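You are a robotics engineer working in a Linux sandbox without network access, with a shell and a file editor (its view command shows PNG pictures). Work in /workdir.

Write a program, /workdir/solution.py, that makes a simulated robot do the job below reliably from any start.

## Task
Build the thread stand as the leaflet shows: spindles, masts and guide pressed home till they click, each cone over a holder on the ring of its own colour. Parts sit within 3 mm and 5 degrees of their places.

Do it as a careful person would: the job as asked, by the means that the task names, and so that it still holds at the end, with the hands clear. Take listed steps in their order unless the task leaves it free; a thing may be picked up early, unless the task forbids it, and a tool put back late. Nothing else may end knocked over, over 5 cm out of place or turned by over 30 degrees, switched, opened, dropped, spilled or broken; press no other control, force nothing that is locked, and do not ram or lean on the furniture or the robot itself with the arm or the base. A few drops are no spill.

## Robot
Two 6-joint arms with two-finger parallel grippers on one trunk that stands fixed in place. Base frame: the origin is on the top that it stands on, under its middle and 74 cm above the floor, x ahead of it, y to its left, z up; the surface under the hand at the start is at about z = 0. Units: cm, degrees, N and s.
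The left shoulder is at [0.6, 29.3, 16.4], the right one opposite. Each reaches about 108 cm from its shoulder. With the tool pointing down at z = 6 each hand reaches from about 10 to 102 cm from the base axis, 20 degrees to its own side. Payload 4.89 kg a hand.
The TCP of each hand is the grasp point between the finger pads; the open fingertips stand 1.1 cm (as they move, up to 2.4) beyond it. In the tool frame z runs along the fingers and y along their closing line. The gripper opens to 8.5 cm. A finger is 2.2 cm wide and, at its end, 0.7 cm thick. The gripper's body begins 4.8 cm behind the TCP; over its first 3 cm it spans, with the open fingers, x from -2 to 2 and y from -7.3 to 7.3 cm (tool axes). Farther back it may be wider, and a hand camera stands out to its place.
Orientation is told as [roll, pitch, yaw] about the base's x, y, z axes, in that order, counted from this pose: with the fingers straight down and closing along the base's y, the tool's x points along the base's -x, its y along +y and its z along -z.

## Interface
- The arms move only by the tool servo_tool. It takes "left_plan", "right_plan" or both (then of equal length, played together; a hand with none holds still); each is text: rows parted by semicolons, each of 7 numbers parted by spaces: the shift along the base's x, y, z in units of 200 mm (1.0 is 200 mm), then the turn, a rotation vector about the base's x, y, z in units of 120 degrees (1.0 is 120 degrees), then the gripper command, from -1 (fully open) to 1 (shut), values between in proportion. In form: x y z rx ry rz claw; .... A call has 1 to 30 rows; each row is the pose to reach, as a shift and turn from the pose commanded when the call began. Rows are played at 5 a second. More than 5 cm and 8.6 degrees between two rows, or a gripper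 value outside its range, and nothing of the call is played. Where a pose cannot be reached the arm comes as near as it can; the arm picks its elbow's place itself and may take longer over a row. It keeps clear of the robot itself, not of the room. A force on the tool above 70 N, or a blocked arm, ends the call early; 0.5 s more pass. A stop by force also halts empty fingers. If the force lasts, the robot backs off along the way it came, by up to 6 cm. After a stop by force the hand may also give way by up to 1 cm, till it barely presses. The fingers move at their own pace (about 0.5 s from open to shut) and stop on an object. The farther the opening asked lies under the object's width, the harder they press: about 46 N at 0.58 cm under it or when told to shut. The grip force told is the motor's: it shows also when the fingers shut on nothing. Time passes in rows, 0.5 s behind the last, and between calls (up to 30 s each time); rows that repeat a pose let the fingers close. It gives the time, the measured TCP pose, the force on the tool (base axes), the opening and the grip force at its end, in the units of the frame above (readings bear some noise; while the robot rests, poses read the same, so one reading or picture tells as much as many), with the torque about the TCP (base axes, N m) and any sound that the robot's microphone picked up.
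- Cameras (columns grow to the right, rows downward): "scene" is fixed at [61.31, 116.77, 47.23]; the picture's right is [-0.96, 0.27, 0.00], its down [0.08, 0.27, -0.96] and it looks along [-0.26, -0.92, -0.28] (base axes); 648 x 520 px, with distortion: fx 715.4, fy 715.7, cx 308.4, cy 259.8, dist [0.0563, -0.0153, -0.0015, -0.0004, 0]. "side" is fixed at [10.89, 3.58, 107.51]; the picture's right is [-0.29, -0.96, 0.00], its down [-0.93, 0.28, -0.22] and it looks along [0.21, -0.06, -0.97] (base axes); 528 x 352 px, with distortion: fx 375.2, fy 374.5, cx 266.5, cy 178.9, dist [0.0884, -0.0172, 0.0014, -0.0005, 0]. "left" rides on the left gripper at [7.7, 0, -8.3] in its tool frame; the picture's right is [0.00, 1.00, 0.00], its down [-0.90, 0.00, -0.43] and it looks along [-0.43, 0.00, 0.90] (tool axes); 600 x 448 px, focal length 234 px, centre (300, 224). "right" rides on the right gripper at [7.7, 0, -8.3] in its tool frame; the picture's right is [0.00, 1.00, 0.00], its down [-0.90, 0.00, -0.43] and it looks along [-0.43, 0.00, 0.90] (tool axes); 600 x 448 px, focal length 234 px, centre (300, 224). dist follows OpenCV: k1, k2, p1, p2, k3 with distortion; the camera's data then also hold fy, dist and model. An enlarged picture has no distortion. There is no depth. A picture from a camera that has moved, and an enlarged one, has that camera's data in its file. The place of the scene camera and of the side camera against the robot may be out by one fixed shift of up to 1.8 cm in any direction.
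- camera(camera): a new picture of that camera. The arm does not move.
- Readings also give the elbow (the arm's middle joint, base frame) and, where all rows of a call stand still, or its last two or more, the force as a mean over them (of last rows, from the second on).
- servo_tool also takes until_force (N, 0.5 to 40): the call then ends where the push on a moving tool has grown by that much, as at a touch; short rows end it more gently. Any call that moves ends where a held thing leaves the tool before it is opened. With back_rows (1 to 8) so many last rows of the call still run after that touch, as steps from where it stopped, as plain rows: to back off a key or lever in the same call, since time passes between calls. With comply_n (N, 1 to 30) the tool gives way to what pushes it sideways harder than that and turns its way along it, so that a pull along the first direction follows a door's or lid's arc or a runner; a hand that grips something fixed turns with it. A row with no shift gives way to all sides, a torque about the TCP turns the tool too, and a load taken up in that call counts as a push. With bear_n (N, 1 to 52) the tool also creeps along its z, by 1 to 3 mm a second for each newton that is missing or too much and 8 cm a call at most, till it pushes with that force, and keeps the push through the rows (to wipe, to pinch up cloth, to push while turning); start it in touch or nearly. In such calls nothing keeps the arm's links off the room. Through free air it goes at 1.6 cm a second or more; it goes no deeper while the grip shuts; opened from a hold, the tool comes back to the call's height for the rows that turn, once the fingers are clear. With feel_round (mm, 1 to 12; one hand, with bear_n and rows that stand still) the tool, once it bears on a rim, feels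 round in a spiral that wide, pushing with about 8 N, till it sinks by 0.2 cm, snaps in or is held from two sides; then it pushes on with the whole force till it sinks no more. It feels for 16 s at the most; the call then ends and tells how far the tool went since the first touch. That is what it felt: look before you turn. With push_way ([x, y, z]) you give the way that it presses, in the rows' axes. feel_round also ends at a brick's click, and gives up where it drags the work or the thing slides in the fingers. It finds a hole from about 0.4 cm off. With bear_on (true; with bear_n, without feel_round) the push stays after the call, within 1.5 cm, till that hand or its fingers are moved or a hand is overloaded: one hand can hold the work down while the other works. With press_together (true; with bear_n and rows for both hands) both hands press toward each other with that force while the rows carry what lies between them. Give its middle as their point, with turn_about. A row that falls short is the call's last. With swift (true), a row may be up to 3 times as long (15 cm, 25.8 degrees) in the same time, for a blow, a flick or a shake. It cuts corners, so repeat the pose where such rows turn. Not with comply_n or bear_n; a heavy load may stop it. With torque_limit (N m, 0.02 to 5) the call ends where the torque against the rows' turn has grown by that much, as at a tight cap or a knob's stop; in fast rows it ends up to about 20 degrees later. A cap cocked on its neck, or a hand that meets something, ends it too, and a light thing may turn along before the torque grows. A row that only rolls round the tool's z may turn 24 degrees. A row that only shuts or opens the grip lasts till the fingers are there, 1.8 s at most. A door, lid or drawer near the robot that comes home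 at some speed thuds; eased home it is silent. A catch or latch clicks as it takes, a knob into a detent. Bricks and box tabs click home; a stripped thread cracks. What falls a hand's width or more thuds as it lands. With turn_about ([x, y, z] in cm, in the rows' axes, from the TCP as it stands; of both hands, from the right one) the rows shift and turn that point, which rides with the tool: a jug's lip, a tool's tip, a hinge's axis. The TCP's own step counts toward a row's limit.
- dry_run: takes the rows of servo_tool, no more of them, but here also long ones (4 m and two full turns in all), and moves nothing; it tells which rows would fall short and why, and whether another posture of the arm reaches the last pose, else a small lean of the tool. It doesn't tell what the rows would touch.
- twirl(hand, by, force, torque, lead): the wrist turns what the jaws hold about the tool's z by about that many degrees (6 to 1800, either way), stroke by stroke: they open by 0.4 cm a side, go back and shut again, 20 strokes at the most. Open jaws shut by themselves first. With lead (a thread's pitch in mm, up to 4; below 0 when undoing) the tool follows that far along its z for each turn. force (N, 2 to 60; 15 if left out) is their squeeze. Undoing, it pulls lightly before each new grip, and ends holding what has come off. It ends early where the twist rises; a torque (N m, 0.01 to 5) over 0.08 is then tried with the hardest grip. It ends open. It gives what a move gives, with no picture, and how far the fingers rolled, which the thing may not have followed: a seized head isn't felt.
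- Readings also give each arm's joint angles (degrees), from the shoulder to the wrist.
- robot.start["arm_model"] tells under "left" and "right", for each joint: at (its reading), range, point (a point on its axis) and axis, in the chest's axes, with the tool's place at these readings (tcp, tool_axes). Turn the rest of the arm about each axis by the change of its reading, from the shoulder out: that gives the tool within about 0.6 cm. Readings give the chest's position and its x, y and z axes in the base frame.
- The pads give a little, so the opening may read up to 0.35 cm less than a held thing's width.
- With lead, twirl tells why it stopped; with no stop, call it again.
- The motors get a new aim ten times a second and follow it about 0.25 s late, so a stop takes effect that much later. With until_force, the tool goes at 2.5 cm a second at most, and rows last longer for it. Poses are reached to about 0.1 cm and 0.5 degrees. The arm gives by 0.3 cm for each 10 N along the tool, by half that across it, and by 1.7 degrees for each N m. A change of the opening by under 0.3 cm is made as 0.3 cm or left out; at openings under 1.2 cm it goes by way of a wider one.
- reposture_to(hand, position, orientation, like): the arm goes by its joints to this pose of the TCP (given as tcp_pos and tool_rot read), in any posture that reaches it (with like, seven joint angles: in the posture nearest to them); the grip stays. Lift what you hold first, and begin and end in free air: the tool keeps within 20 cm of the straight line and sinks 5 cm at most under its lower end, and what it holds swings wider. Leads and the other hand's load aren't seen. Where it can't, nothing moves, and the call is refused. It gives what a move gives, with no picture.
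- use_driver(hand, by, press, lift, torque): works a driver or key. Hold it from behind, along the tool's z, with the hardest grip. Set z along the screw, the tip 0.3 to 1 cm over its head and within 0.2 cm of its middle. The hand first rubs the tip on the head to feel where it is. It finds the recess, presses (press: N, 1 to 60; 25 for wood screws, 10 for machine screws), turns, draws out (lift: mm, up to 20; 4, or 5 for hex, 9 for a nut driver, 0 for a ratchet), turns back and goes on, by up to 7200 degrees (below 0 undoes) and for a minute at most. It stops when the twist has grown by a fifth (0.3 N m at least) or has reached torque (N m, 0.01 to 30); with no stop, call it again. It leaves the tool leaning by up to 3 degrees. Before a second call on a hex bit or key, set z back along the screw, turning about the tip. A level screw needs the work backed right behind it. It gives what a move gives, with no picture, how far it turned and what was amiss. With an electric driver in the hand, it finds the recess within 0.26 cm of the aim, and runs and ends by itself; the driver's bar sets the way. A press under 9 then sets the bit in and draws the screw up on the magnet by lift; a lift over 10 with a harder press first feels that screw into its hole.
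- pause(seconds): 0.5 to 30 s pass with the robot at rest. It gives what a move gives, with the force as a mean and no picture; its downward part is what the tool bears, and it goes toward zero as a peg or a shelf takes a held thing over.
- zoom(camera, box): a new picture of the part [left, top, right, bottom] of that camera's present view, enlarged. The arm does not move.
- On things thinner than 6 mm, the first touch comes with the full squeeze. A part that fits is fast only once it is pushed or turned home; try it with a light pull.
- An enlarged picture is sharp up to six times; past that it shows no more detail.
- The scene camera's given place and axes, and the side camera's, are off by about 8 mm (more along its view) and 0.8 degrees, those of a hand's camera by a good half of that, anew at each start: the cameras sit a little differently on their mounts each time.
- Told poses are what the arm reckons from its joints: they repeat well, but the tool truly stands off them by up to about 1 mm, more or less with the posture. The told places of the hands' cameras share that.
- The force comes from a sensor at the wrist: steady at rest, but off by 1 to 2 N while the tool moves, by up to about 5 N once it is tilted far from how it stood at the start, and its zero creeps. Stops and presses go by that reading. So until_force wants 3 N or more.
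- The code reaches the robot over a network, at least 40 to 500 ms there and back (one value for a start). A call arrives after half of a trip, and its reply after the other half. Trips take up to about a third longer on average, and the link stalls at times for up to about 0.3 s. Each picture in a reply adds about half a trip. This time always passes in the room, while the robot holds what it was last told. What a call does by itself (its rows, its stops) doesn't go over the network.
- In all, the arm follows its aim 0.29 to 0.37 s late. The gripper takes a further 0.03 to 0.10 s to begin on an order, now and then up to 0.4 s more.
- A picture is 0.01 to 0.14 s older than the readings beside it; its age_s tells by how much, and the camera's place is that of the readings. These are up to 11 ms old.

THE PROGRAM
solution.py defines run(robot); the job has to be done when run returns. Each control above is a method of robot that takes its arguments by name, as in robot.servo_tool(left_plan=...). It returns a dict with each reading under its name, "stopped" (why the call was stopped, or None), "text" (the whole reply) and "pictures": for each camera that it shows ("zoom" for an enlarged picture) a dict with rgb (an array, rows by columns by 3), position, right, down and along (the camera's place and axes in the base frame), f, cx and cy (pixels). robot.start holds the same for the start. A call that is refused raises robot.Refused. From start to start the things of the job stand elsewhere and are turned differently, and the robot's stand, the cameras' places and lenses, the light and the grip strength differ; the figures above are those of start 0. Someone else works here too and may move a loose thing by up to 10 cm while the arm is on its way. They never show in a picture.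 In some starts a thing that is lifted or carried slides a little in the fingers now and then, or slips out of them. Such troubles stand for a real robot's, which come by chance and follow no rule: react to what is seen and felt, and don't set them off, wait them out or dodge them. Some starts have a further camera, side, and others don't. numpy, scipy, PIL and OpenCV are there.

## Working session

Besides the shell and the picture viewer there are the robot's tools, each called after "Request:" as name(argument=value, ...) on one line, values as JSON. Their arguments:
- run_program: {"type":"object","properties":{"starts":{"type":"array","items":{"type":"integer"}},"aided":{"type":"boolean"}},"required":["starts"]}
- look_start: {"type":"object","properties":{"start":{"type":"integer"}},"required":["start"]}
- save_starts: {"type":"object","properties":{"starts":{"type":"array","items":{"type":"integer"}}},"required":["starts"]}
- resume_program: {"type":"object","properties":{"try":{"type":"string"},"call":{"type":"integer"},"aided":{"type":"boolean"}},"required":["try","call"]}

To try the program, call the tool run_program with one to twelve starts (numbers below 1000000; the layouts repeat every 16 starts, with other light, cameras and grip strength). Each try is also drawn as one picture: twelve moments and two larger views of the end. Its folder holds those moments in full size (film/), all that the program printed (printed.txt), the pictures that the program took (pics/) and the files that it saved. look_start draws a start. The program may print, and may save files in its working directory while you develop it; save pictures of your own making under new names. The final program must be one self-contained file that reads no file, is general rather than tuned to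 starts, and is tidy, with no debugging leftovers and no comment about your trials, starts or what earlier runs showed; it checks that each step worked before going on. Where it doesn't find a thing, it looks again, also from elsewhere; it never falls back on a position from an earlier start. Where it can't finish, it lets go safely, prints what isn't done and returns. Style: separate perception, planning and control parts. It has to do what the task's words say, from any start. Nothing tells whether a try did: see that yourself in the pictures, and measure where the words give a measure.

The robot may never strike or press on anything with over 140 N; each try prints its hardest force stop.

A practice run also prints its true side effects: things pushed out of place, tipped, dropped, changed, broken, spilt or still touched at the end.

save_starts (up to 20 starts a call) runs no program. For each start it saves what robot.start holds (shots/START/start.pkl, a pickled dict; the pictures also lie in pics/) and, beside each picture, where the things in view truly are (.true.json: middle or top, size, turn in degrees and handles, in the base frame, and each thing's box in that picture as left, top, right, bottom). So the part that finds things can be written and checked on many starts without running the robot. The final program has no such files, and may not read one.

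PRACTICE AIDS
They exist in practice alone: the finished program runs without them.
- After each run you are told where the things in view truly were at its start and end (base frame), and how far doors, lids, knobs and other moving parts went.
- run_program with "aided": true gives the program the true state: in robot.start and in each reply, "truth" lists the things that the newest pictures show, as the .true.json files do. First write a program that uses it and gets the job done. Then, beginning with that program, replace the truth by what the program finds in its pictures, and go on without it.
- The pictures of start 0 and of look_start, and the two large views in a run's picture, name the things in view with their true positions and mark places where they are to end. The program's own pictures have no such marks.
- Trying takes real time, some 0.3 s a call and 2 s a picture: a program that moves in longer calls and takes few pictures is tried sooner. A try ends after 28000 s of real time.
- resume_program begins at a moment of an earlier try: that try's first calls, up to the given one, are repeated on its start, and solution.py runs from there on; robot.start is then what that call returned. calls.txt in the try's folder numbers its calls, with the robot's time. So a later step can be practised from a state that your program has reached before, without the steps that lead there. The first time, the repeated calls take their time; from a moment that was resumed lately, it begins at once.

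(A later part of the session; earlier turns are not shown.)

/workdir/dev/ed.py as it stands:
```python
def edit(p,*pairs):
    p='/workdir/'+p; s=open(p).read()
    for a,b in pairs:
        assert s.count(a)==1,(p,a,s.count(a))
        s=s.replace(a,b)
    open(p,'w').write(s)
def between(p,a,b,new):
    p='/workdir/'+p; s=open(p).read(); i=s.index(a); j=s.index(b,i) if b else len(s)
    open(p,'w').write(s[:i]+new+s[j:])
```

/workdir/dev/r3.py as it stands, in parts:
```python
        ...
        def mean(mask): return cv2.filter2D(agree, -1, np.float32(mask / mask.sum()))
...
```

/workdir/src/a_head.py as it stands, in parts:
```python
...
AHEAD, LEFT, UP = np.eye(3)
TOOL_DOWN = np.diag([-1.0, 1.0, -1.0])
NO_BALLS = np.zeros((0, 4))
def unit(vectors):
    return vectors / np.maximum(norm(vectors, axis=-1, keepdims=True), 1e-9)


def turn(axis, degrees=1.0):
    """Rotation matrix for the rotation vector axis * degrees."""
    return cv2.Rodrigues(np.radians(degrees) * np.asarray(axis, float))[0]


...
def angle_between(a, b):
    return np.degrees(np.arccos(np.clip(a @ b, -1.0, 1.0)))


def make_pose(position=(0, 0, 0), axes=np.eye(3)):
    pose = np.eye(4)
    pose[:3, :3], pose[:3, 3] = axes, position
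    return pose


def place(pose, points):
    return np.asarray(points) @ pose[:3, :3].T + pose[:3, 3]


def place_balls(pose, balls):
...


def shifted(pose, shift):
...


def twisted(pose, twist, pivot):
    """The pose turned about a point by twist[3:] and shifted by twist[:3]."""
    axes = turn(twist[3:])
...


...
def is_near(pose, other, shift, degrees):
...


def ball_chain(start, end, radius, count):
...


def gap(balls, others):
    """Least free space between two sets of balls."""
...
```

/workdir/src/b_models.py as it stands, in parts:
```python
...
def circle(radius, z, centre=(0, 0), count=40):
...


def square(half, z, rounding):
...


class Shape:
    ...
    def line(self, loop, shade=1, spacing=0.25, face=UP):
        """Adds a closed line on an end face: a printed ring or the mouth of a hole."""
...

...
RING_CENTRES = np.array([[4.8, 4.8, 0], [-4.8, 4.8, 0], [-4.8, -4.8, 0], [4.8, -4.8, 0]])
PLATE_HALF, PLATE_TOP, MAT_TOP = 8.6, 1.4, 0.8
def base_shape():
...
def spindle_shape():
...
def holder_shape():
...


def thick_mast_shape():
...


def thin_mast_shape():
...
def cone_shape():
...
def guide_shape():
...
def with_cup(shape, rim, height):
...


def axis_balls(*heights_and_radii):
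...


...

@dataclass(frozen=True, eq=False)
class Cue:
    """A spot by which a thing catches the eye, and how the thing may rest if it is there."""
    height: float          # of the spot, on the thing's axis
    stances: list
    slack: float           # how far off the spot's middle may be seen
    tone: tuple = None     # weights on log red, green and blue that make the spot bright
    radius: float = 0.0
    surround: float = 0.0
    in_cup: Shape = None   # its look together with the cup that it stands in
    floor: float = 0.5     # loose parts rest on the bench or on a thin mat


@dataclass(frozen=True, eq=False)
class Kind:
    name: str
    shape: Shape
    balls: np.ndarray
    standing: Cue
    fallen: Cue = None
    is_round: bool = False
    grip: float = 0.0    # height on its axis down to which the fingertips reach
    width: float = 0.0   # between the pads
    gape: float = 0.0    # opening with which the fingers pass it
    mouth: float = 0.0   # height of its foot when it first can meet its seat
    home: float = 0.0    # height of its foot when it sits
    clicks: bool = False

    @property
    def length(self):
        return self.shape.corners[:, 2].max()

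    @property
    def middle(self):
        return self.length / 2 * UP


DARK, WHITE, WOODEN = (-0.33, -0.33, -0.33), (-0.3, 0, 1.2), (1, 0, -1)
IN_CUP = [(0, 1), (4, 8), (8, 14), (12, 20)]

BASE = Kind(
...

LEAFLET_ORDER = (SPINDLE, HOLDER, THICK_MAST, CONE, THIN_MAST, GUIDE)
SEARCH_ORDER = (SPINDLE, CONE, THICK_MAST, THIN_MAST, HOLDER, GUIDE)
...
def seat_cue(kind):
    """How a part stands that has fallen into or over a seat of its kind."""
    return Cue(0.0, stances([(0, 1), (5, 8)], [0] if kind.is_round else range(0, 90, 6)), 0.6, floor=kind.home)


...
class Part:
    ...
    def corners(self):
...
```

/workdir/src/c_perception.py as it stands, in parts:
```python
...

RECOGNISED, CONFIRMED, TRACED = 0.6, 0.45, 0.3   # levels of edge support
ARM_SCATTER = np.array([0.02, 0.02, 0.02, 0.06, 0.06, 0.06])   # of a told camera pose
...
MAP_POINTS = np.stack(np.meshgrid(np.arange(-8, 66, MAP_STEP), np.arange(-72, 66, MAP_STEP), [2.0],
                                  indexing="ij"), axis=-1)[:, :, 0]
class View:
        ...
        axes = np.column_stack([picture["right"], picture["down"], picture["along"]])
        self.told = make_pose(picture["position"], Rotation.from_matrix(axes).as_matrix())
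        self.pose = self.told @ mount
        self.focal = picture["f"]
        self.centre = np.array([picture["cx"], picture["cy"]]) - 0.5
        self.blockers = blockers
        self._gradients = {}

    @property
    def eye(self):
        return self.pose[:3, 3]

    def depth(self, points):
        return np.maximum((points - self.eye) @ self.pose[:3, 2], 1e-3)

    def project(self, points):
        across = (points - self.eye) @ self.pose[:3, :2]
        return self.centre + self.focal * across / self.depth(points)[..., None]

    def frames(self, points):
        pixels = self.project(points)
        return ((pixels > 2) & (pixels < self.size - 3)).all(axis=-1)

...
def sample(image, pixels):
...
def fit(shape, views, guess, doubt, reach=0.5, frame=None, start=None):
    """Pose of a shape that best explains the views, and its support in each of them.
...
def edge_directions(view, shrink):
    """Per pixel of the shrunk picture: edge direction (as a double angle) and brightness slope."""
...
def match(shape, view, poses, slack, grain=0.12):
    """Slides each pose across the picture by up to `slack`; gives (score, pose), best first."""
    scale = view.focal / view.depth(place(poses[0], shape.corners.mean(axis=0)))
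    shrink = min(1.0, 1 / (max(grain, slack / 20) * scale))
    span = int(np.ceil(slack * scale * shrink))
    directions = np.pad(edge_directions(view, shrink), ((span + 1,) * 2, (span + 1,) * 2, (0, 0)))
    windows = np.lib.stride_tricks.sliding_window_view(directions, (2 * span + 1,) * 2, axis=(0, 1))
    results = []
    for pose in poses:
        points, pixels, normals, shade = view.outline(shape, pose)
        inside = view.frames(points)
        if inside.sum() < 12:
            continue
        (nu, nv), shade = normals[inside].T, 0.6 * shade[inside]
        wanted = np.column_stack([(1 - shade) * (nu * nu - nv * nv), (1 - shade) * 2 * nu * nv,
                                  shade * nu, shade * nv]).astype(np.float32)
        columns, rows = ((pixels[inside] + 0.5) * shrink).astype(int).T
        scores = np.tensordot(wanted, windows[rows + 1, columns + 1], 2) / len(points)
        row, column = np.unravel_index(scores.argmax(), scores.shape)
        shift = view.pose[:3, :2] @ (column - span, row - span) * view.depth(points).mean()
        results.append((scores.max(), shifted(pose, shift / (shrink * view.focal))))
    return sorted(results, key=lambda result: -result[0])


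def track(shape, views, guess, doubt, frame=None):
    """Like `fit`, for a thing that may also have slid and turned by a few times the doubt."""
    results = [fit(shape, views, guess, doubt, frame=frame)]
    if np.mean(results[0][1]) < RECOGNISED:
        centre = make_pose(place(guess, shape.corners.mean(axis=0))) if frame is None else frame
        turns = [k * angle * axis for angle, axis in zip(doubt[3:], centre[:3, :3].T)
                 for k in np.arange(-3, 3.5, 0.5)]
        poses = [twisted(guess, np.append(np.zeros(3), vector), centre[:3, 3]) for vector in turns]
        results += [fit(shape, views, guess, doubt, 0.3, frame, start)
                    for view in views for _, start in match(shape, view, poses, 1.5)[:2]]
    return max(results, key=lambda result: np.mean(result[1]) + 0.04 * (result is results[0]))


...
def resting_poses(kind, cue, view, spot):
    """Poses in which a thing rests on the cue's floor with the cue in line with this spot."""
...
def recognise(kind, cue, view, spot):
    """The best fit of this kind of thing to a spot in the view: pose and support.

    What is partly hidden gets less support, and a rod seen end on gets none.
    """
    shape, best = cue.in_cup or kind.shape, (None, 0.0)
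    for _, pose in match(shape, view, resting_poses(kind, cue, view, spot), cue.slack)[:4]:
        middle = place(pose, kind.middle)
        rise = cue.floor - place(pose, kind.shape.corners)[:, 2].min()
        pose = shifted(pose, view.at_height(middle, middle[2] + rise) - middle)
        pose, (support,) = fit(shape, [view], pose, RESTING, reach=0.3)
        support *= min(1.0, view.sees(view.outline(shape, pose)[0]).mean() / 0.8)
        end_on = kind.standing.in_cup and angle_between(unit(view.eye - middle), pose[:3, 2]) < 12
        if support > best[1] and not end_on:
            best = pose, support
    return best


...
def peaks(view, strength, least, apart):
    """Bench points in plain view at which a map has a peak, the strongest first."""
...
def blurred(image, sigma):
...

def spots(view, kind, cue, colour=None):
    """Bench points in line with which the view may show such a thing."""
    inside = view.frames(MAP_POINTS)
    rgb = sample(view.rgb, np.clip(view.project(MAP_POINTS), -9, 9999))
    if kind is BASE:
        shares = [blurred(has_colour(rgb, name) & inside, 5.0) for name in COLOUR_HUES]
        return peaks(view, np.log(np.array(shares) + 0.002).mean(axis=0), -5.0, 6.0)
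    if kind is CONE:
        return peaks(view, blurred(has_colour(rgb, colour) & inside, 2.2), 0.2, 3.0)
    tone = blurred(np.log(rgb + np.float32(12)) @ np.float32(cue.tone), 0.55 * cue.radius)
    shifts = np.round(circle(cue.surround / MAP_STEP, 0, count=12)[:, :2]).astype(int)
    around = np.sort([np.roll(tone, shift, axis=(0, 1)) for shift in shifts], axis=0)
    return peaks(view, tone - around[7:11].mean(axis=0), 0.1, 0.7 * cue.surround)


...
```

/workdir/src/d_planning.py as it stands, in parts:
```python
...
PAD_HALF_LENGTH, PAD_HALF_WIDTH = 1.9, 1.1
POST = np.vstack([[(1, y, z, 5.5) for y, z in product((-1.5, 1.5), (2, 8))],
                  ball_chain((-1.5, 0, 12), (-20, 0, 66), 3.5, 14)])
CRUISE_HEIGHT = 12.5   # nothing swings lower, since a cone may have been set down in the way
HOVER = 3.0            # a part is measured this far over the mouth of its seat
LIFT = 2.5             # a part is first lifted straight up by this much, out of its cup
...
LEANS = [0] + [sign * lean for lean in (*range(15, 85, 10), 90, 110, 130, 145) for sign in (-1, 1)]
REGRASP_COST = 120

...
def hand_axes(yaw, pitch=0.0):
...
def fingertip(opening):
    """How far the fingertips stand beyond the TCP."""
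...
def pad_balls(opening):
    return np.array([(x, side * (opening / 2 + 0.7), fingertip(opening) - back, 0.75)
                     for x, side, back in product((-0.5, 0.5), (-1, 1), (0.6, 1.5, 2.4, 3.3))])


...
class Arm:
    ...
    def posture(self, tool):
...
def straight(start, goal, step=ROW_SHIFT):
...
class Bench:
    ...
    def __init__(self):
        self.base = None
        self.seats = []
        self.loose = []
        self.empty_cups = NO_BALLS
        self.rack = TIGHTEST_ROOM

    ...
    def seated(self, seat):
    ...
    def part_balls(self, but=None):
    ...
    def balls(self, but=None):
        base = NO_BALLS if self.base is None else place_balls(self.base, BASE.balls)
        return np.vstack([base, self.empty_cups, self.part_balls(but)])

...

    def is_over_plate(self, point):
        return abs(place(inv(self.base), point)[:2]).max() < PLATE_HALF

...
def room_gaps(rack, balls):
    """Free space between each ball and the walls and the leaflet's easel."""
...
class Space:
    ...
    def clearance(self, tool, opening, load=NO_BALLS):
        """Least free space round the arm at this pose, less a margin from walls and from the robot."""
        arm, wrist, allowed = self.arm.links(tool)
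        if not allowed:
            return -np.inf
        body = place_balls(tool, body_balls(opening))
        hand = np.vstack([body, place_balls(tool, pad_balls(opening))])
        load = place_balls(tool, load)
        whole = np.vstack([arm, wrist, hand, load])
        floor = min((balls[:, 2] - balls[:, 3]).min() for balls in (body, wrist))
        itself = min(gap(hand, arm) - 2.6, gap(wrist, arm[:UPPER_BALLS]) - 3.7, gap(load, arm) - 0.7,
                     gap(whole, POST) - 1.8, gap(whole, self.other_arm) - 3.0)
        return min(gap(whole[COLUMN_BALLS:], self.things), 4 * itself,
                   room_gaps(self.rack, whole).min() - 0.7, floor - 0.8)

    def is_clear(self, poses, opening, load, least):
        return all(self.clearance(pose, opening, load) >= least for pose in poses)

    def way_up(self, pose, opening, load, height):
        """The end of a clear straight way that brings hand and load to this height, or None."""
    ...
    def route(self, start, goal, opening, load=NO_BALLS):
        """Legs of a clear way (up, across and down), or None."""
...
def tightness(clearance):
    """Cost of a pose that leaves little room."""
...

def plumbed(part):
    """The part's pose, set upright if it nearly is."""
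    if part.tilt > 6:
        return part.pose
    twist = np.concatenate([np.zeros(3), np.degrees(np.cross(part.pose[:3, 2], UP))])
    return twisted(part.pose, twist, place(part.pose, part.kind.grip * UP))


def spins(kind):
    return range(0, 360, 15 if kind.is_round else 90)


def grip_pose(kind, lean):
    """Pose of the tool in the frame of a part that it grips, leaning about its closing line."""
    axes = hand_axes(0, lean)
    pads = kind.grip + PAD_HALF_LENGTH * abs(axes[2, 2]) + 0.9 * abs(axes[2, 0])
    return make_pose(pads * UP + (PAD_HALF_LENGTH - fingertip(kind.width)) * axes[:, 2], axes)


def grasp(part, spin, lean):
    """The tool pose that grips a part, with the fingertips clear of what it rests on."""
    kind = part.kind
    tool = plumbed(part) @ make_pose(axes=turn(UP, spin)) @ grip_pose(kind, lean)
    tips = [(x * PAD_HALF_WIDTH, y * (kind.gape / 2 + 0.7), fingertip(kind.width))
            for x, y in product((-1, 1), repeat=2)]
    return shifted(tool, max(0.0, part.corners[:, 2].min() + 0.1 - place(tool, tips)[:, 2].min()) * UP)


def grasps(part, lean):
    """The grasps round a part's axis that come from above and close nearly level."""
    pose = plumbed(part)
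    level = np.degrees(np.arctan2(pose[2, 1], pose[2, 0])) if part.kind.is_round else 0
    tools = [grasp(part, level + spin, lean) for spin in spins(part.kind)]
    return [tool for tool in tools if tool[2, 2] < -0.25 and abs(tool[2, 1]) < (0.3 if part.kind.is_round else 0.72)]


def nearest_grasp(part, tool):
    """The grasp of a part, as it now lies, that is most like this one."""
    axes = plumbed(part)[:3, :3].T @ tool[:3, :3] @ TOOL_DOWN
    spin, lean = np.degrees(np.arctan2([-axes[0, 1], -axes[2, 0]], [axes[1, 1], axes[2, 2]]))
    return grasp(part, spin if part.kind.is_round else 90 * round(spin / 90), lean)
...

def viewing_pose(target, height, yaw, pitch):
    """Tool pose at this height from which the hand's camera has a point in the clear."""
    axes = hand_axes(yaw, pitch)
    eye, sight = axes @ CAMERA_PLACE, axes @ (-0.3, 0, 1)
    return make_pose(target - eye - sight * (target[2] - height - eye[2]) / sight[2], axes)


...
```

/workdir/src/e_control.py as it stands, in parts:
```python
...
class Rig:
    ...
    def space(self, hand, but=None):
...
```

```bash
cd /workdir; rm -rf src_v2; cp -r src src_v2; python3 - <<'E'
import sys; sys.path.insert(0,'/workdir/dev')
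from ed import *
between('src/b_models.py','@dataclass(frozen=True, eq=False)\nclass Cue','LEAFLET_ORDER =','''@dataclass(frozen=True, eq=False)
class Cue:
    """A blob or a bar by which a thing catches the eye, and how the thing may rest if it is there."""
    height: float          # of its middle, on the thing's axis
    stances: list
    slack: float           # how far off its middle may be seen
    radius: float = 0.0    # half its width
    surround: float = 0.0  # how far from its middle the background begins
    tone: tuple = None     # weights on log red, green and blue that make a blob bright
    in_cup: Shape = None   # the thing's look together with the cup that it stands in
    floor: float = 0.5     # loose parts rest on the bench or on a thin mat
    proof: float = 0.6     # the edge support that shows the thing to be there


@dataclass(frozen=True)
class Grip:
    """A place at which the fingers can hold a part."""
    height: float       # on the part's axis, down to which the fingertips reach
    width: float
    play: float = 2.0   # by how much the fingers open wider to pass the part

    @property
    def gape(self):
        return self.width + self.play


@dataclass(frozen=True, eq=False)
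class Kind:
    name: str
    shape: Shape
    balls: np.ndarray
    at_first: Cue        # how it stands before it is touched
    astray: tuple = ()   # cues for all the ways in which it may come to rest
    grips: tuple = ()    # the best first
    mouth: float = 0.0   # height of its foot when it first can meet its seat
    home: float = 0.0    # height of its foot when it sits
    is_round: bool = False
    clicks: bool = False

    @property
    def length(self):
        return self.shape.corners[:, 2].max()

    @property
    def middle(self):
        return self.length / 2 * UP


DARK, WHITE, WOODEN = (-0.33, -0.33, -0.33), (-0.3, 0, 1.2), (1, 0, -1)
UPRIGHT = [(0, 1), (4, 8), (8, 14), (12, 20)]
LYING = [(89, 120), (78, 72), (99, 72)]
SQUARE_SPINS = range(0, 90, 18)
NARROW = 0.8


def base_kind():
    plate = [(x, y, 0, 1.0) for x, y in product(np.linspace(-7.7, 7.7, 13), repeat=2)]
    sockets = [(x, y, 1.5, 1.2) for x, y, _ in RING_CENTRES] + [(0, 0, 2.3, 1.8)]
    return Kind("base", base_shape(), np.array(plate + sockets),
                Cue(PLATE_TOP, stances([(0, 1)], range(0, 90, 3)), 5.0, floor=0.0))


def spindle_kind():
    in_cup = Cue(0.8, stances(UPRIGHT + [(16, 26)]), 0.5, 0.8, 2.2, WOODEN,
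                 with_cup(spindle_shape(), circle(1.0, 0), 1.0), MAT_TOP)
    fallen = Cue(4.1, stances(LYING + [(66, 40), (112, 40)]), 1.3, 0.4, 3.0, proof=0.5)
    return Kind("spindle", spindle_shape(), ball_chain(0.4 * UP, 7.8 * UP, 0.55, 12), in_cup, (fallen, in_cup),
                (Grip(4.8, 0.8), *(Grip(height, 0.8, NARROW) for height in (4.8, 6.2, 3.2, 1.6, 0.0))),
                mouth=2.6, home=1.4, is_round=True, clicks=True)


def holder_kind():
    upright = Cue(1.8, stances([(0, 1), (10, 6), (20, 12)]), 1.6, 1.3, 3.2, DARK)
    toppled = stances([(55, 18), (80, 24), (98, 36), (115, 24), (165, 8), (180, 1)])
    return Kind("cone holder", holder_shape(), axis_balls((1.0, 2.0), (2.6, 1.6)),
                upright, (replace(upright, stances=upright.stances + toppled),),
                (Grip(1.3, 3.2), Grip(1.3, 3.2, NARROW)), mouth=9.6, home=2.6, is_round=True)


def thick_mast_kind():
    in_cup = Cue(0.8, stances(UPRIGHT, SQUARE_SPINS), 1.1, 1.2, 2.8, WOODEN,
                 with_cup(thick_mast_shape(), square(1.35, 0, 0.3), 1.5), MAT_TOP)
    fallen = Cue(6.2, stances(LYING), 1.8, 0.9, 3.0, proof=0.55)
    on_end = Cue(11.2, stances([(0, 1), (7, 8), (14, 16), (22, 20), (31, 24)], SQUARE_SPINS), 1.2, 0.9, 2.6, DARK)
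    return Kind("thick mast", thick_mast_shape(),
                np.vstack([ball_chain(0.9 * UP, 9 * UP, 1.15, 7), axis_balls((11.2, 1.7))]),
                in_cup, (fallen, on_end, in_cup),
                (Grip(9.1, 2.2), Grip(10.2, 2.2, NARROW), *(Grip(height, 1.6, NARROW) for height in (5.5, 3.0, 0.0))),
                mouth=3.6, home=1.4, clicks=True)


def cone_kind():
    upright = Cue(4.4, stances([(0, 1), (6, 6), (12, 12), (18, 18)]), 1.8)
    toppled = stances([(32, 24), (48, 30), (66, 36), (84, 40), (95, 60), (106, 40), (125, 30)])
    return Kind("cone", cone_shape(), axis_balls((1.3, 3.0), (3.5, 2.6), (5.7, 2.4), (7.8, 2.2), (9.2, 1.4)),
                upright, (replace(upright, stances=upright.stances + toppled),),
                (Grip(5.3, 4.4, 2.2), Grip(6.8, 4.1, NARROW), Grip(2.0, 5.0)), mouth=9.6, home=1.4, is_round=True)


def thin_mast_kind():
    in_cup = Cue(0.8, stances(UPRIGHT, SQUARE_SPINS), 1.0, 1.2, 2.8, WOODEN,
                 with_cup(thin_mast_shape(), square(1.15, 0, 0.3), 1.5), MAT_TOP)
    fallen = Cue(5.9, stances(LYING), 1.8, 0.68, 3.0, proof=0.55)
    on_end = Cue(10.1, stances([(0, 1), (7, 8), (14, 16), (22, 20), (31, 24)], SQUARE_SPINS), 1.2, 0.5, 1.6, WHITE,
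                 proof=0.55)
    return Kind("thin mast", thin_mast_shape(),
                np.vstack([ball_chain(0.7 * UP, 11.1 * UP, 0.9, 10), axis_balls((10.1, 1.15))]),
                in_cup, (fallen, on_end, in_cup),
                (Grip(7.8, 1.6), Grip(9.4, 1.6, NARROW), *(Grip(height, 1.2, NARROW) for height in (5.0, 2.8, 0.0))),
                mouth=13.8, home=11.4, clicks=True)


def guide_kind():
    spokes = [ball_chain(0.4 * centre + 1.1 * UP, centre + 1.1 * UP, 0.65, 5) for centre in RING_CENTRES]
    upright = Cue(2.4, stances([(0, 1), (14, 8)], range(0, 90, 4)), 1.2, 0.9, 2.8, WHITE)
    anyhow = replace(upright, height=1.6,
                     stances=stances([(0, 1), (16, 8), (34, 14), (164, 8), (180, 1)], range(0, 90, 5)))
    on_cones = replace(anyhow, floor=9.5)
    return Kind("guide", guide_shape(), np.vstack([axis_balls((1.6, 1.9)), *spokes]), upright, (anyhow, on_cones),
                (Grip(1.4, 2.4),), mouth=23.2, home=21.8, clicks=True)


BASE, SPINDLE, HOLDER, CONE, GUIDE = base_kind(), spindle_kind(), holder_kind(), cone_kind(), guide_kind()
THICK_MAST, THIN_MAST = thick_mast_kind(), thin_mast_kind()
''')
edit('src/b_models.py',
('''    return Cue(0.0, stances([(0, 1), (5, 8)], [0] if kind.is_round else range(0, 90, 6)), 0.6, floor=kind.home)''',
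'''    poses = stances(UPRIGHT + [(17, 24), (23, 30)]) if kind.is_round else stances(UPRIGHT[:2], range(0, 90, 6))
    return Cue(0.0, poses, 0.6, floor=kind.home, proof=0.55)'''),
('''    @property
    def balls(self):
        return place_balls(self.pose, self.kind.balls)''','''    @property
    def lies(self):
        return 55 < self.tilt < 135

    @property
    def balls(self):
        return place_balls(self.pose, self.kind.balls)'''))

edit('src/c_perception.py',
('RECOGNISED, CONFIRMED, TRACED = 0.6, 0.45, 0.3 ','BEYOND_DOUBT, CONFIRMED, TRACED = 0.7, 0.45, 0.3 '),
('def track(shape, views, guess, doubt, frame=None):\n    """Like `fit`, for a thing that may also have slid and turned by a few times the doubt."""',
 'def track(shape, views, guess, doubt, frame=None, slack=2.5):\n    """Like `fit`, for a thing that may also have slid by `slack` and turned by a few times the doubt."""'),
('< RECOGNISED:','< BEYOND_DOUBT:'),
('''        results += [fit(shape, views, guess, doubt, 0.3, frame, start)
                    for view in views for _, start in match(shape, view, poses, 1.5)[:2]]''',
'''        results += [fit(shape, views, guess, doubt, 0.3, frame, start)
                    for view in views for start in match(shape, view, poses, slack)[:2]]'''),
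('gives (score, pose), best first."""','gives the poses, the best first."""'),
('return sorted(results, key=lambda result: -result[0])','return [pose for _, pose in sorted(results, key=lambda result: -result[0])]'),
('''    for _, pose in match(shape, view, resting_poses(kind, cue, view, spot), cue.slack)[:4]:''',
'''    ranked = match(shape, view, resting_poses(kind, cue, view, spot), cue.slack)
    best_by_tilt = {round(pose[2, 2], 3): pose for pose in reversed(ranked)}
    for pose in ranked[1:4] + list(best_by_tilt.values()):'''),
('kind.standing.in_cup and','kind.at_first.in_cup and'),
('''def spots(view''','''def bar_likeness(view, length, radius):
    """Map of how clearly a grey bar of this size lies there, with edges that end where it ends."""
    shrink = min(1.0, 4.5 * view.eye[2] / (view.focal * radius))
    directions = edge_directions(view, shrink)
    grid = np.indices(directions.shape[:2], np.float32)[::-1].transpose(1, 2, 0)
    pixels = (grid + 0.5) / shrink - 0.5
    tint = np.maximum(cv2.cvtColor(sample(view.rgb, pixels), cv2.COLOR_RGB2HSV)[..., 1] / np.float32(255) - 0.25, 0)
    rays = np.dstack([(pixels - view.centre) / view.focal, np.ones(tint.shape)]) @ view.pose[:3, :3].T
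    points = view.eye + rays * (PLATE_TOP - view.eye[2]) / np.minimum(rays[..., 2:], -0.2)
    pixels, half = view.project(points), np.float32(shrink * view.focal * radius / view.depth(points))
    best = np.zeros_like(tint)
    for axis in circle(1, 0, count=60)[:30]:
        along = np.float32(shrink * length * (view.project(points + axis) - pixels))
        u, v = cv2.split(unit(along))
        across = np.dstack([v * half, -u * half])
        parallel = np.maximum(directions[..., 0] * (v * v - u * u) - directions[..., 1] * 2 * u * v, 0)
        left, right = sample(parallel, grid + across), sample(parallel, grid - across)
        flanked = np.sqrt((left + 0.05) * (right + 0.05))
        within = np.mean([sample(flanked - 1.5 * tint, grid + t * along) for t in np.linspace(-0.45, 0.45, 10)], 0)
        beyond = [np.mean([sample(flanked, grid + end * t * along) for t in (0.6, 0.7, 0.8)], 0) for end in (-1, 1)]
        best = np.maximum(best, within - 0.8 * np.maximum(*beyond))
    return sample(best, np.clip((view.project(MAP_POINTS) + 0.5) * shrink - 0.5, -9, 9999))


def spots(view'''),
('''    tone = blurred(''','''    if cue.tone is None:
        return peaks(view, bar_likeness(view, kind.length, cue.radius), 0.06, 0.7 * cue.surround)
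    tone = blurred('''))

edit('src/d_planning.py',
('REGRASP_COST = 120','REGRASP_COST, ODD_GRIP_COST = 110, 12   # costs are counted like degrees of lean'),
('''    return np.array([(x, side * (opening / 2 + 0.7), fingertip(opening) - back, 0.75)
                     for x, side, back in product((-0.5, 0.5), (-1, 1), (0.6, 1.5, 2.4, 3.3))])''',
'''    tip = [(x, 0.4, -0.42, 0.45) for x in (-0.7, 0, 0.7)]
    shank = [(x, 0.7, -back, 0.75) for x, back in product((-0.5, 0.5), (1.4, 2.35, 3.3))]
    half = np.array(tip + shank) + (0, opening / 2, fingertip(opening), 0)
    return np.vstack([half, half * (1, -1, 1, 1)])'''),
('''        self.empty_cups = NO_BALLS
''','''        self.doubtful_seats = []   # free seats into which a lost part may have fallen
        self.empty_cups = NO_BALLS
'''),
('''        return np.vstack([base, self.empty_cups, self.part_balls(but)])''',
'''        unseen = [self.seated(seat).balls for seat in self.doubtful_seats]
        return np.vstack([base, self.empty_cups, self.part_balls(but), *unseen])'''),
('''    def is_over_plate(self, point):
        return abs(place(inv(self.base), point)[:2]).max() < PLATE_HALF''',
'''    def off_plate(self, point):
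        """How far a point lies beside the plate; below zero if it is over it."""
        return abs(place(inv(self.base), point)[:2]).max() - PLATE_HALF'''),
('floor - 0.8)','floor - PLATE_TOP)'))
between('src/d_planning.py','def plumbed(part)','def viewing_pose','''def plumbed(part):
    """The part's pose, set upright if it nearly is, and rolled onto a side if it lies."""
    if part.lies:
        roll = np.degrees(np.arctan2(part.pose[2, 1], part.pose[2, 0]))
        return part.pose @ make_pose(axes=turn(UP, (roll + 45) % 90 - 45))
    if part.tilt > 6:
        return part.pose
    twist = np.concatenate([np.zeros(3), np.degrees(np.cross(part.pose[:3, 2], UP))])
    return twisted(part.pose, twist, place(part.pose, part.kind.grips[0].height * UP))


def spins(is_round):
    return range(0, 360, 15 if is_round else 90)


def grip_pose(grip, lean):
    """Pose of the tool in the frame of a part that it grips, leaning about its closing line."""
    axes = hand_axes(0, lean)
    pads = grip.height + PAD_HALF_LENGTH * abs(axes[2, 2]) + 0.9 * abs(axes[2, 0])
    return make_pose(pads * UP + (PAD_HALF_LENGTH - fingertip(grip.width)) * axes[:, 2], axes)


def grasp(part, grip, spin, lean):
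    """The tool pose that grips a part, with the fingertips clear of what it rests on."""
    tool = plumbed(part) @ make_pose(axes=turn(UP, spin)) @ grip_pose(grip, lean)
    tips = place(tool, [(x * PAD_HALF_WIDTH, y * (grip.gape / 2 + 0.7), fingertip(grip.width))
                        for x, y in product((-1, 1), repeat=2)])
    floor = part.corners[:, 2].min()
    if part.lies:
        floor = max(floor, place(part.pose, (grip.height + 1.2) * UP)[2] - grip.width / 2)
    return shifted(tool, max(0.0, floor + 0.1 - tips[:, 2].min()) * UP)


def grasps(part, grip, lean):
    """The grasps round a part's axis that come from above and close nearly level."""
    tools = [grasp(part, grip, spin, lean) for spin in spins(part.kind.is_round and not part.lies)]
    return [tool for tool in tools if tool[2, 2] < -0.25 and abs(tool[2, 1]) < (0.3 if part.kind.is_round else 0.6)]


def nearest_grasp(part, grip, tool):
    """The grasp of a part, as it now lies, that is most like this one."""
    axes = plumbed(part)[:3, :3].T @ tool[:3, :3] @ TOOL_DOWN
    spin, lean = np.degrees(np.arctan2([-axes[0, 1], -axes[2, 0]], [axes[1, 1], axes[2, 2]]))
    return grasp(part, grip, spin if part.kind.is_round and not part.lies else 90 * round(spin / 90), lean)


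def stand_off(part, tool):
    """The pose above a grasp at which the fingertips are well clear of the part."""
    depth = part.corners[:, 2].max() - place(tool, fingertip(0.0) * UP)[2]
    return shifted(tool, (depth + 2.5) * UP)


def over_seat(kind, tool, height=HOVER):
    """The pose that holds a part this far over the mouth of its seat, from the one that seats it."""
    return shifted(tool, (kind.mouth - kind.home + height) * UP)


def seatings(space, seated, in_hand, gape):
    """(cost, tool pose) for each way to hold a part on its seat, the best first."""
    options = []
    for spin in spins(seated.kind.is_round):
        tool = seated.pose @ make_pose(axes=turn(UP, spin)) @ inv(in_hand)
        room = space.least_clearance([tool, over_seat(seated.kind, tool)], gape)
        options.append((tightness(room) + 4 * (1 + tool[0, 0]), tool))
    return sorted((option for option in options if option[0] < np.inf), key=lambda option: option[0])


def nearest_seating(seated, tool, in_hand):
    """The tool pose that seats a held part with the least turn about its axis."""
    axes = inv(seated.pose) @ tool @ in_hand
    spin = np.degrees(np.arctan2(axes[1, 0] - axes[0, 1], axes[0, 0] + axes[1, 1]))
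    spin = spin if seated.kind.is_round else 90 * round(spin / 90)
    return seated.pose @ make_pose(axes=turn(UP, spin)) @ inv(in_hand)


def priced_grasps(space, part, seated, grip, lean):
    """(cost, tool pose) for the grasps of this kind that an arm can make.

    Those with which the part cannot be seated, but only put down elsewhere, cost much.
    """
    options = []
    for tool in grasps(part, grip, lean):
        _, reach, *_, roll = space.arm.posture(tool)
        room = space.least_clearance([tool, *straight(tool, stand_off(part, tool), 2.5)], grip.gape)
        if tightness(room) < np.inf:
            options.append((tightness(room) + 60 * abs(tool[2, 1]) + 0.06 * abs(roll) + 0.1 * abs(reach - 35), tool))
    ways_to_seat = options and seatings(space, seated, inv(options[0][1]) @ plumbed(part), grip.gape)
    onward, slant = (ways_to_seat[0][0], abs(lean)) if ways_to_seat else (REGRASP_COST, 0)
    return [(cost + onward + max(slant, angle_between(tool[:3, 2], -UP)), tool) for cost, tool in options]


def grasp_options(space, part, seated, limit=np.inf):
    """Yields (cost, tool pose, grip) for the grasps that cost less than the limit, the best first."""
    families = [(ODD_GRIP_COST * rank + min(abs(lean), REGRASP_COST), rank, lean)
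                for rank in range(len(part.kind.grips)) for lean in LEANS]
    options = []
    for least, rank, lean in sorted(family for family in families if family[0] < limit):
        while options and options[0][0] < least:
            yield options.pop(0)
        grip = part.kind.grips[rank]
        options += [(cost + ODD_GRIP_COST * rank, tool, grip)
                    for cost, tool in priced_grasps(space, part, seated, grip, lean)]
        options.sort(key=lambda option: option[0])
    yield from (option for option in options if option[0] < limit)


def best_grasp(space, start, part, seated, failed, limit=np.inf):
    """The best grasp option that has a way in and out and is unlike the failed ones, or None."""
    for cost, tool, grip in grasp_options(space, part, seated, limit):
        load = place_balls(inv(tool) @ part.pose, part.kind.balls)
        if (not any(is_near(tool, other, 1.2, 15.0) for other in failed)
                and space.way_up(shifted(tool, LIFT * UP), grip.width, load, CRUISE_HEIGHT + 4) is not None
                and space.route(start, stand_off(part, tool), grip.gape)):
            return cost, tool, grip
    return None


def put_down_poses(space, held, gape):
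    """Tool poses that stand a held part on a free spot of the bench or, failing that, lay it there."""
    places = np.array(list(product(range(16, 48, 5), range(-30, 31, 5), [1.0], [0.0])))
    room = np.minimum([gap(spot[None], np.vstack([space.things, POST])) for spot in places],
                      room_gaps(space.rack, places))
    upright = np.degrees(np.arctan2(held.pose[0, 2], -held.pose[2, 2]))
    pitches = [upright - 90, upright + 90] if held.kind.at_first.in_cup else [upright, upright - 90, upright + 90]
    for pitch, spot, roll in product(pitches, places[np.argsort(-room)[:8]], (0, 80, -80, 160, -160)):
        axes = hand_axes(space.arm.posture(make_pose(spot[:3], TOOL_DOWN))[0] + roll, pitch)
        lowest = min((held.corners @ axes[2]).min(), (pad_balls(0.0)[:, :3] @ axes[2]).min() - 0.5)
        tool = make_pose([*(spot[:2] - (axes @ held.middle)[:2]), -lowest], axes)
        if abs(pitch) < 80 and space.clearance(tool, gape, held.balls) > 0:
            yield tool


''')
edit('src/d_planning.py',
('''    def is_clear(self''','''    def least_clearance(self, poses, opening):
        least = np.inf
        for pose in poses:
            if least > 0:
                least = min(least, self.clearance(pose, opening))
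        return least

    def is_clear(self'''))
E
cat dev/ed.py
```

```text
def edit(p,*pairs):
    p='/workdir/'+p; s=open(p).read()
    for a,b in pairs:
        assert s.count(a)==1,(p,a,s.count(a))
        s=s.replace(a,b)
    open(p,'w').write(s)
def between(p,a,b,new):
    p='/workdir/'+p; s=open(p).read(); i=s.index(a); j=s.index(b,i) if b else len(s)
    open(p,'w').write(s[:i]+new+s[j:])
```

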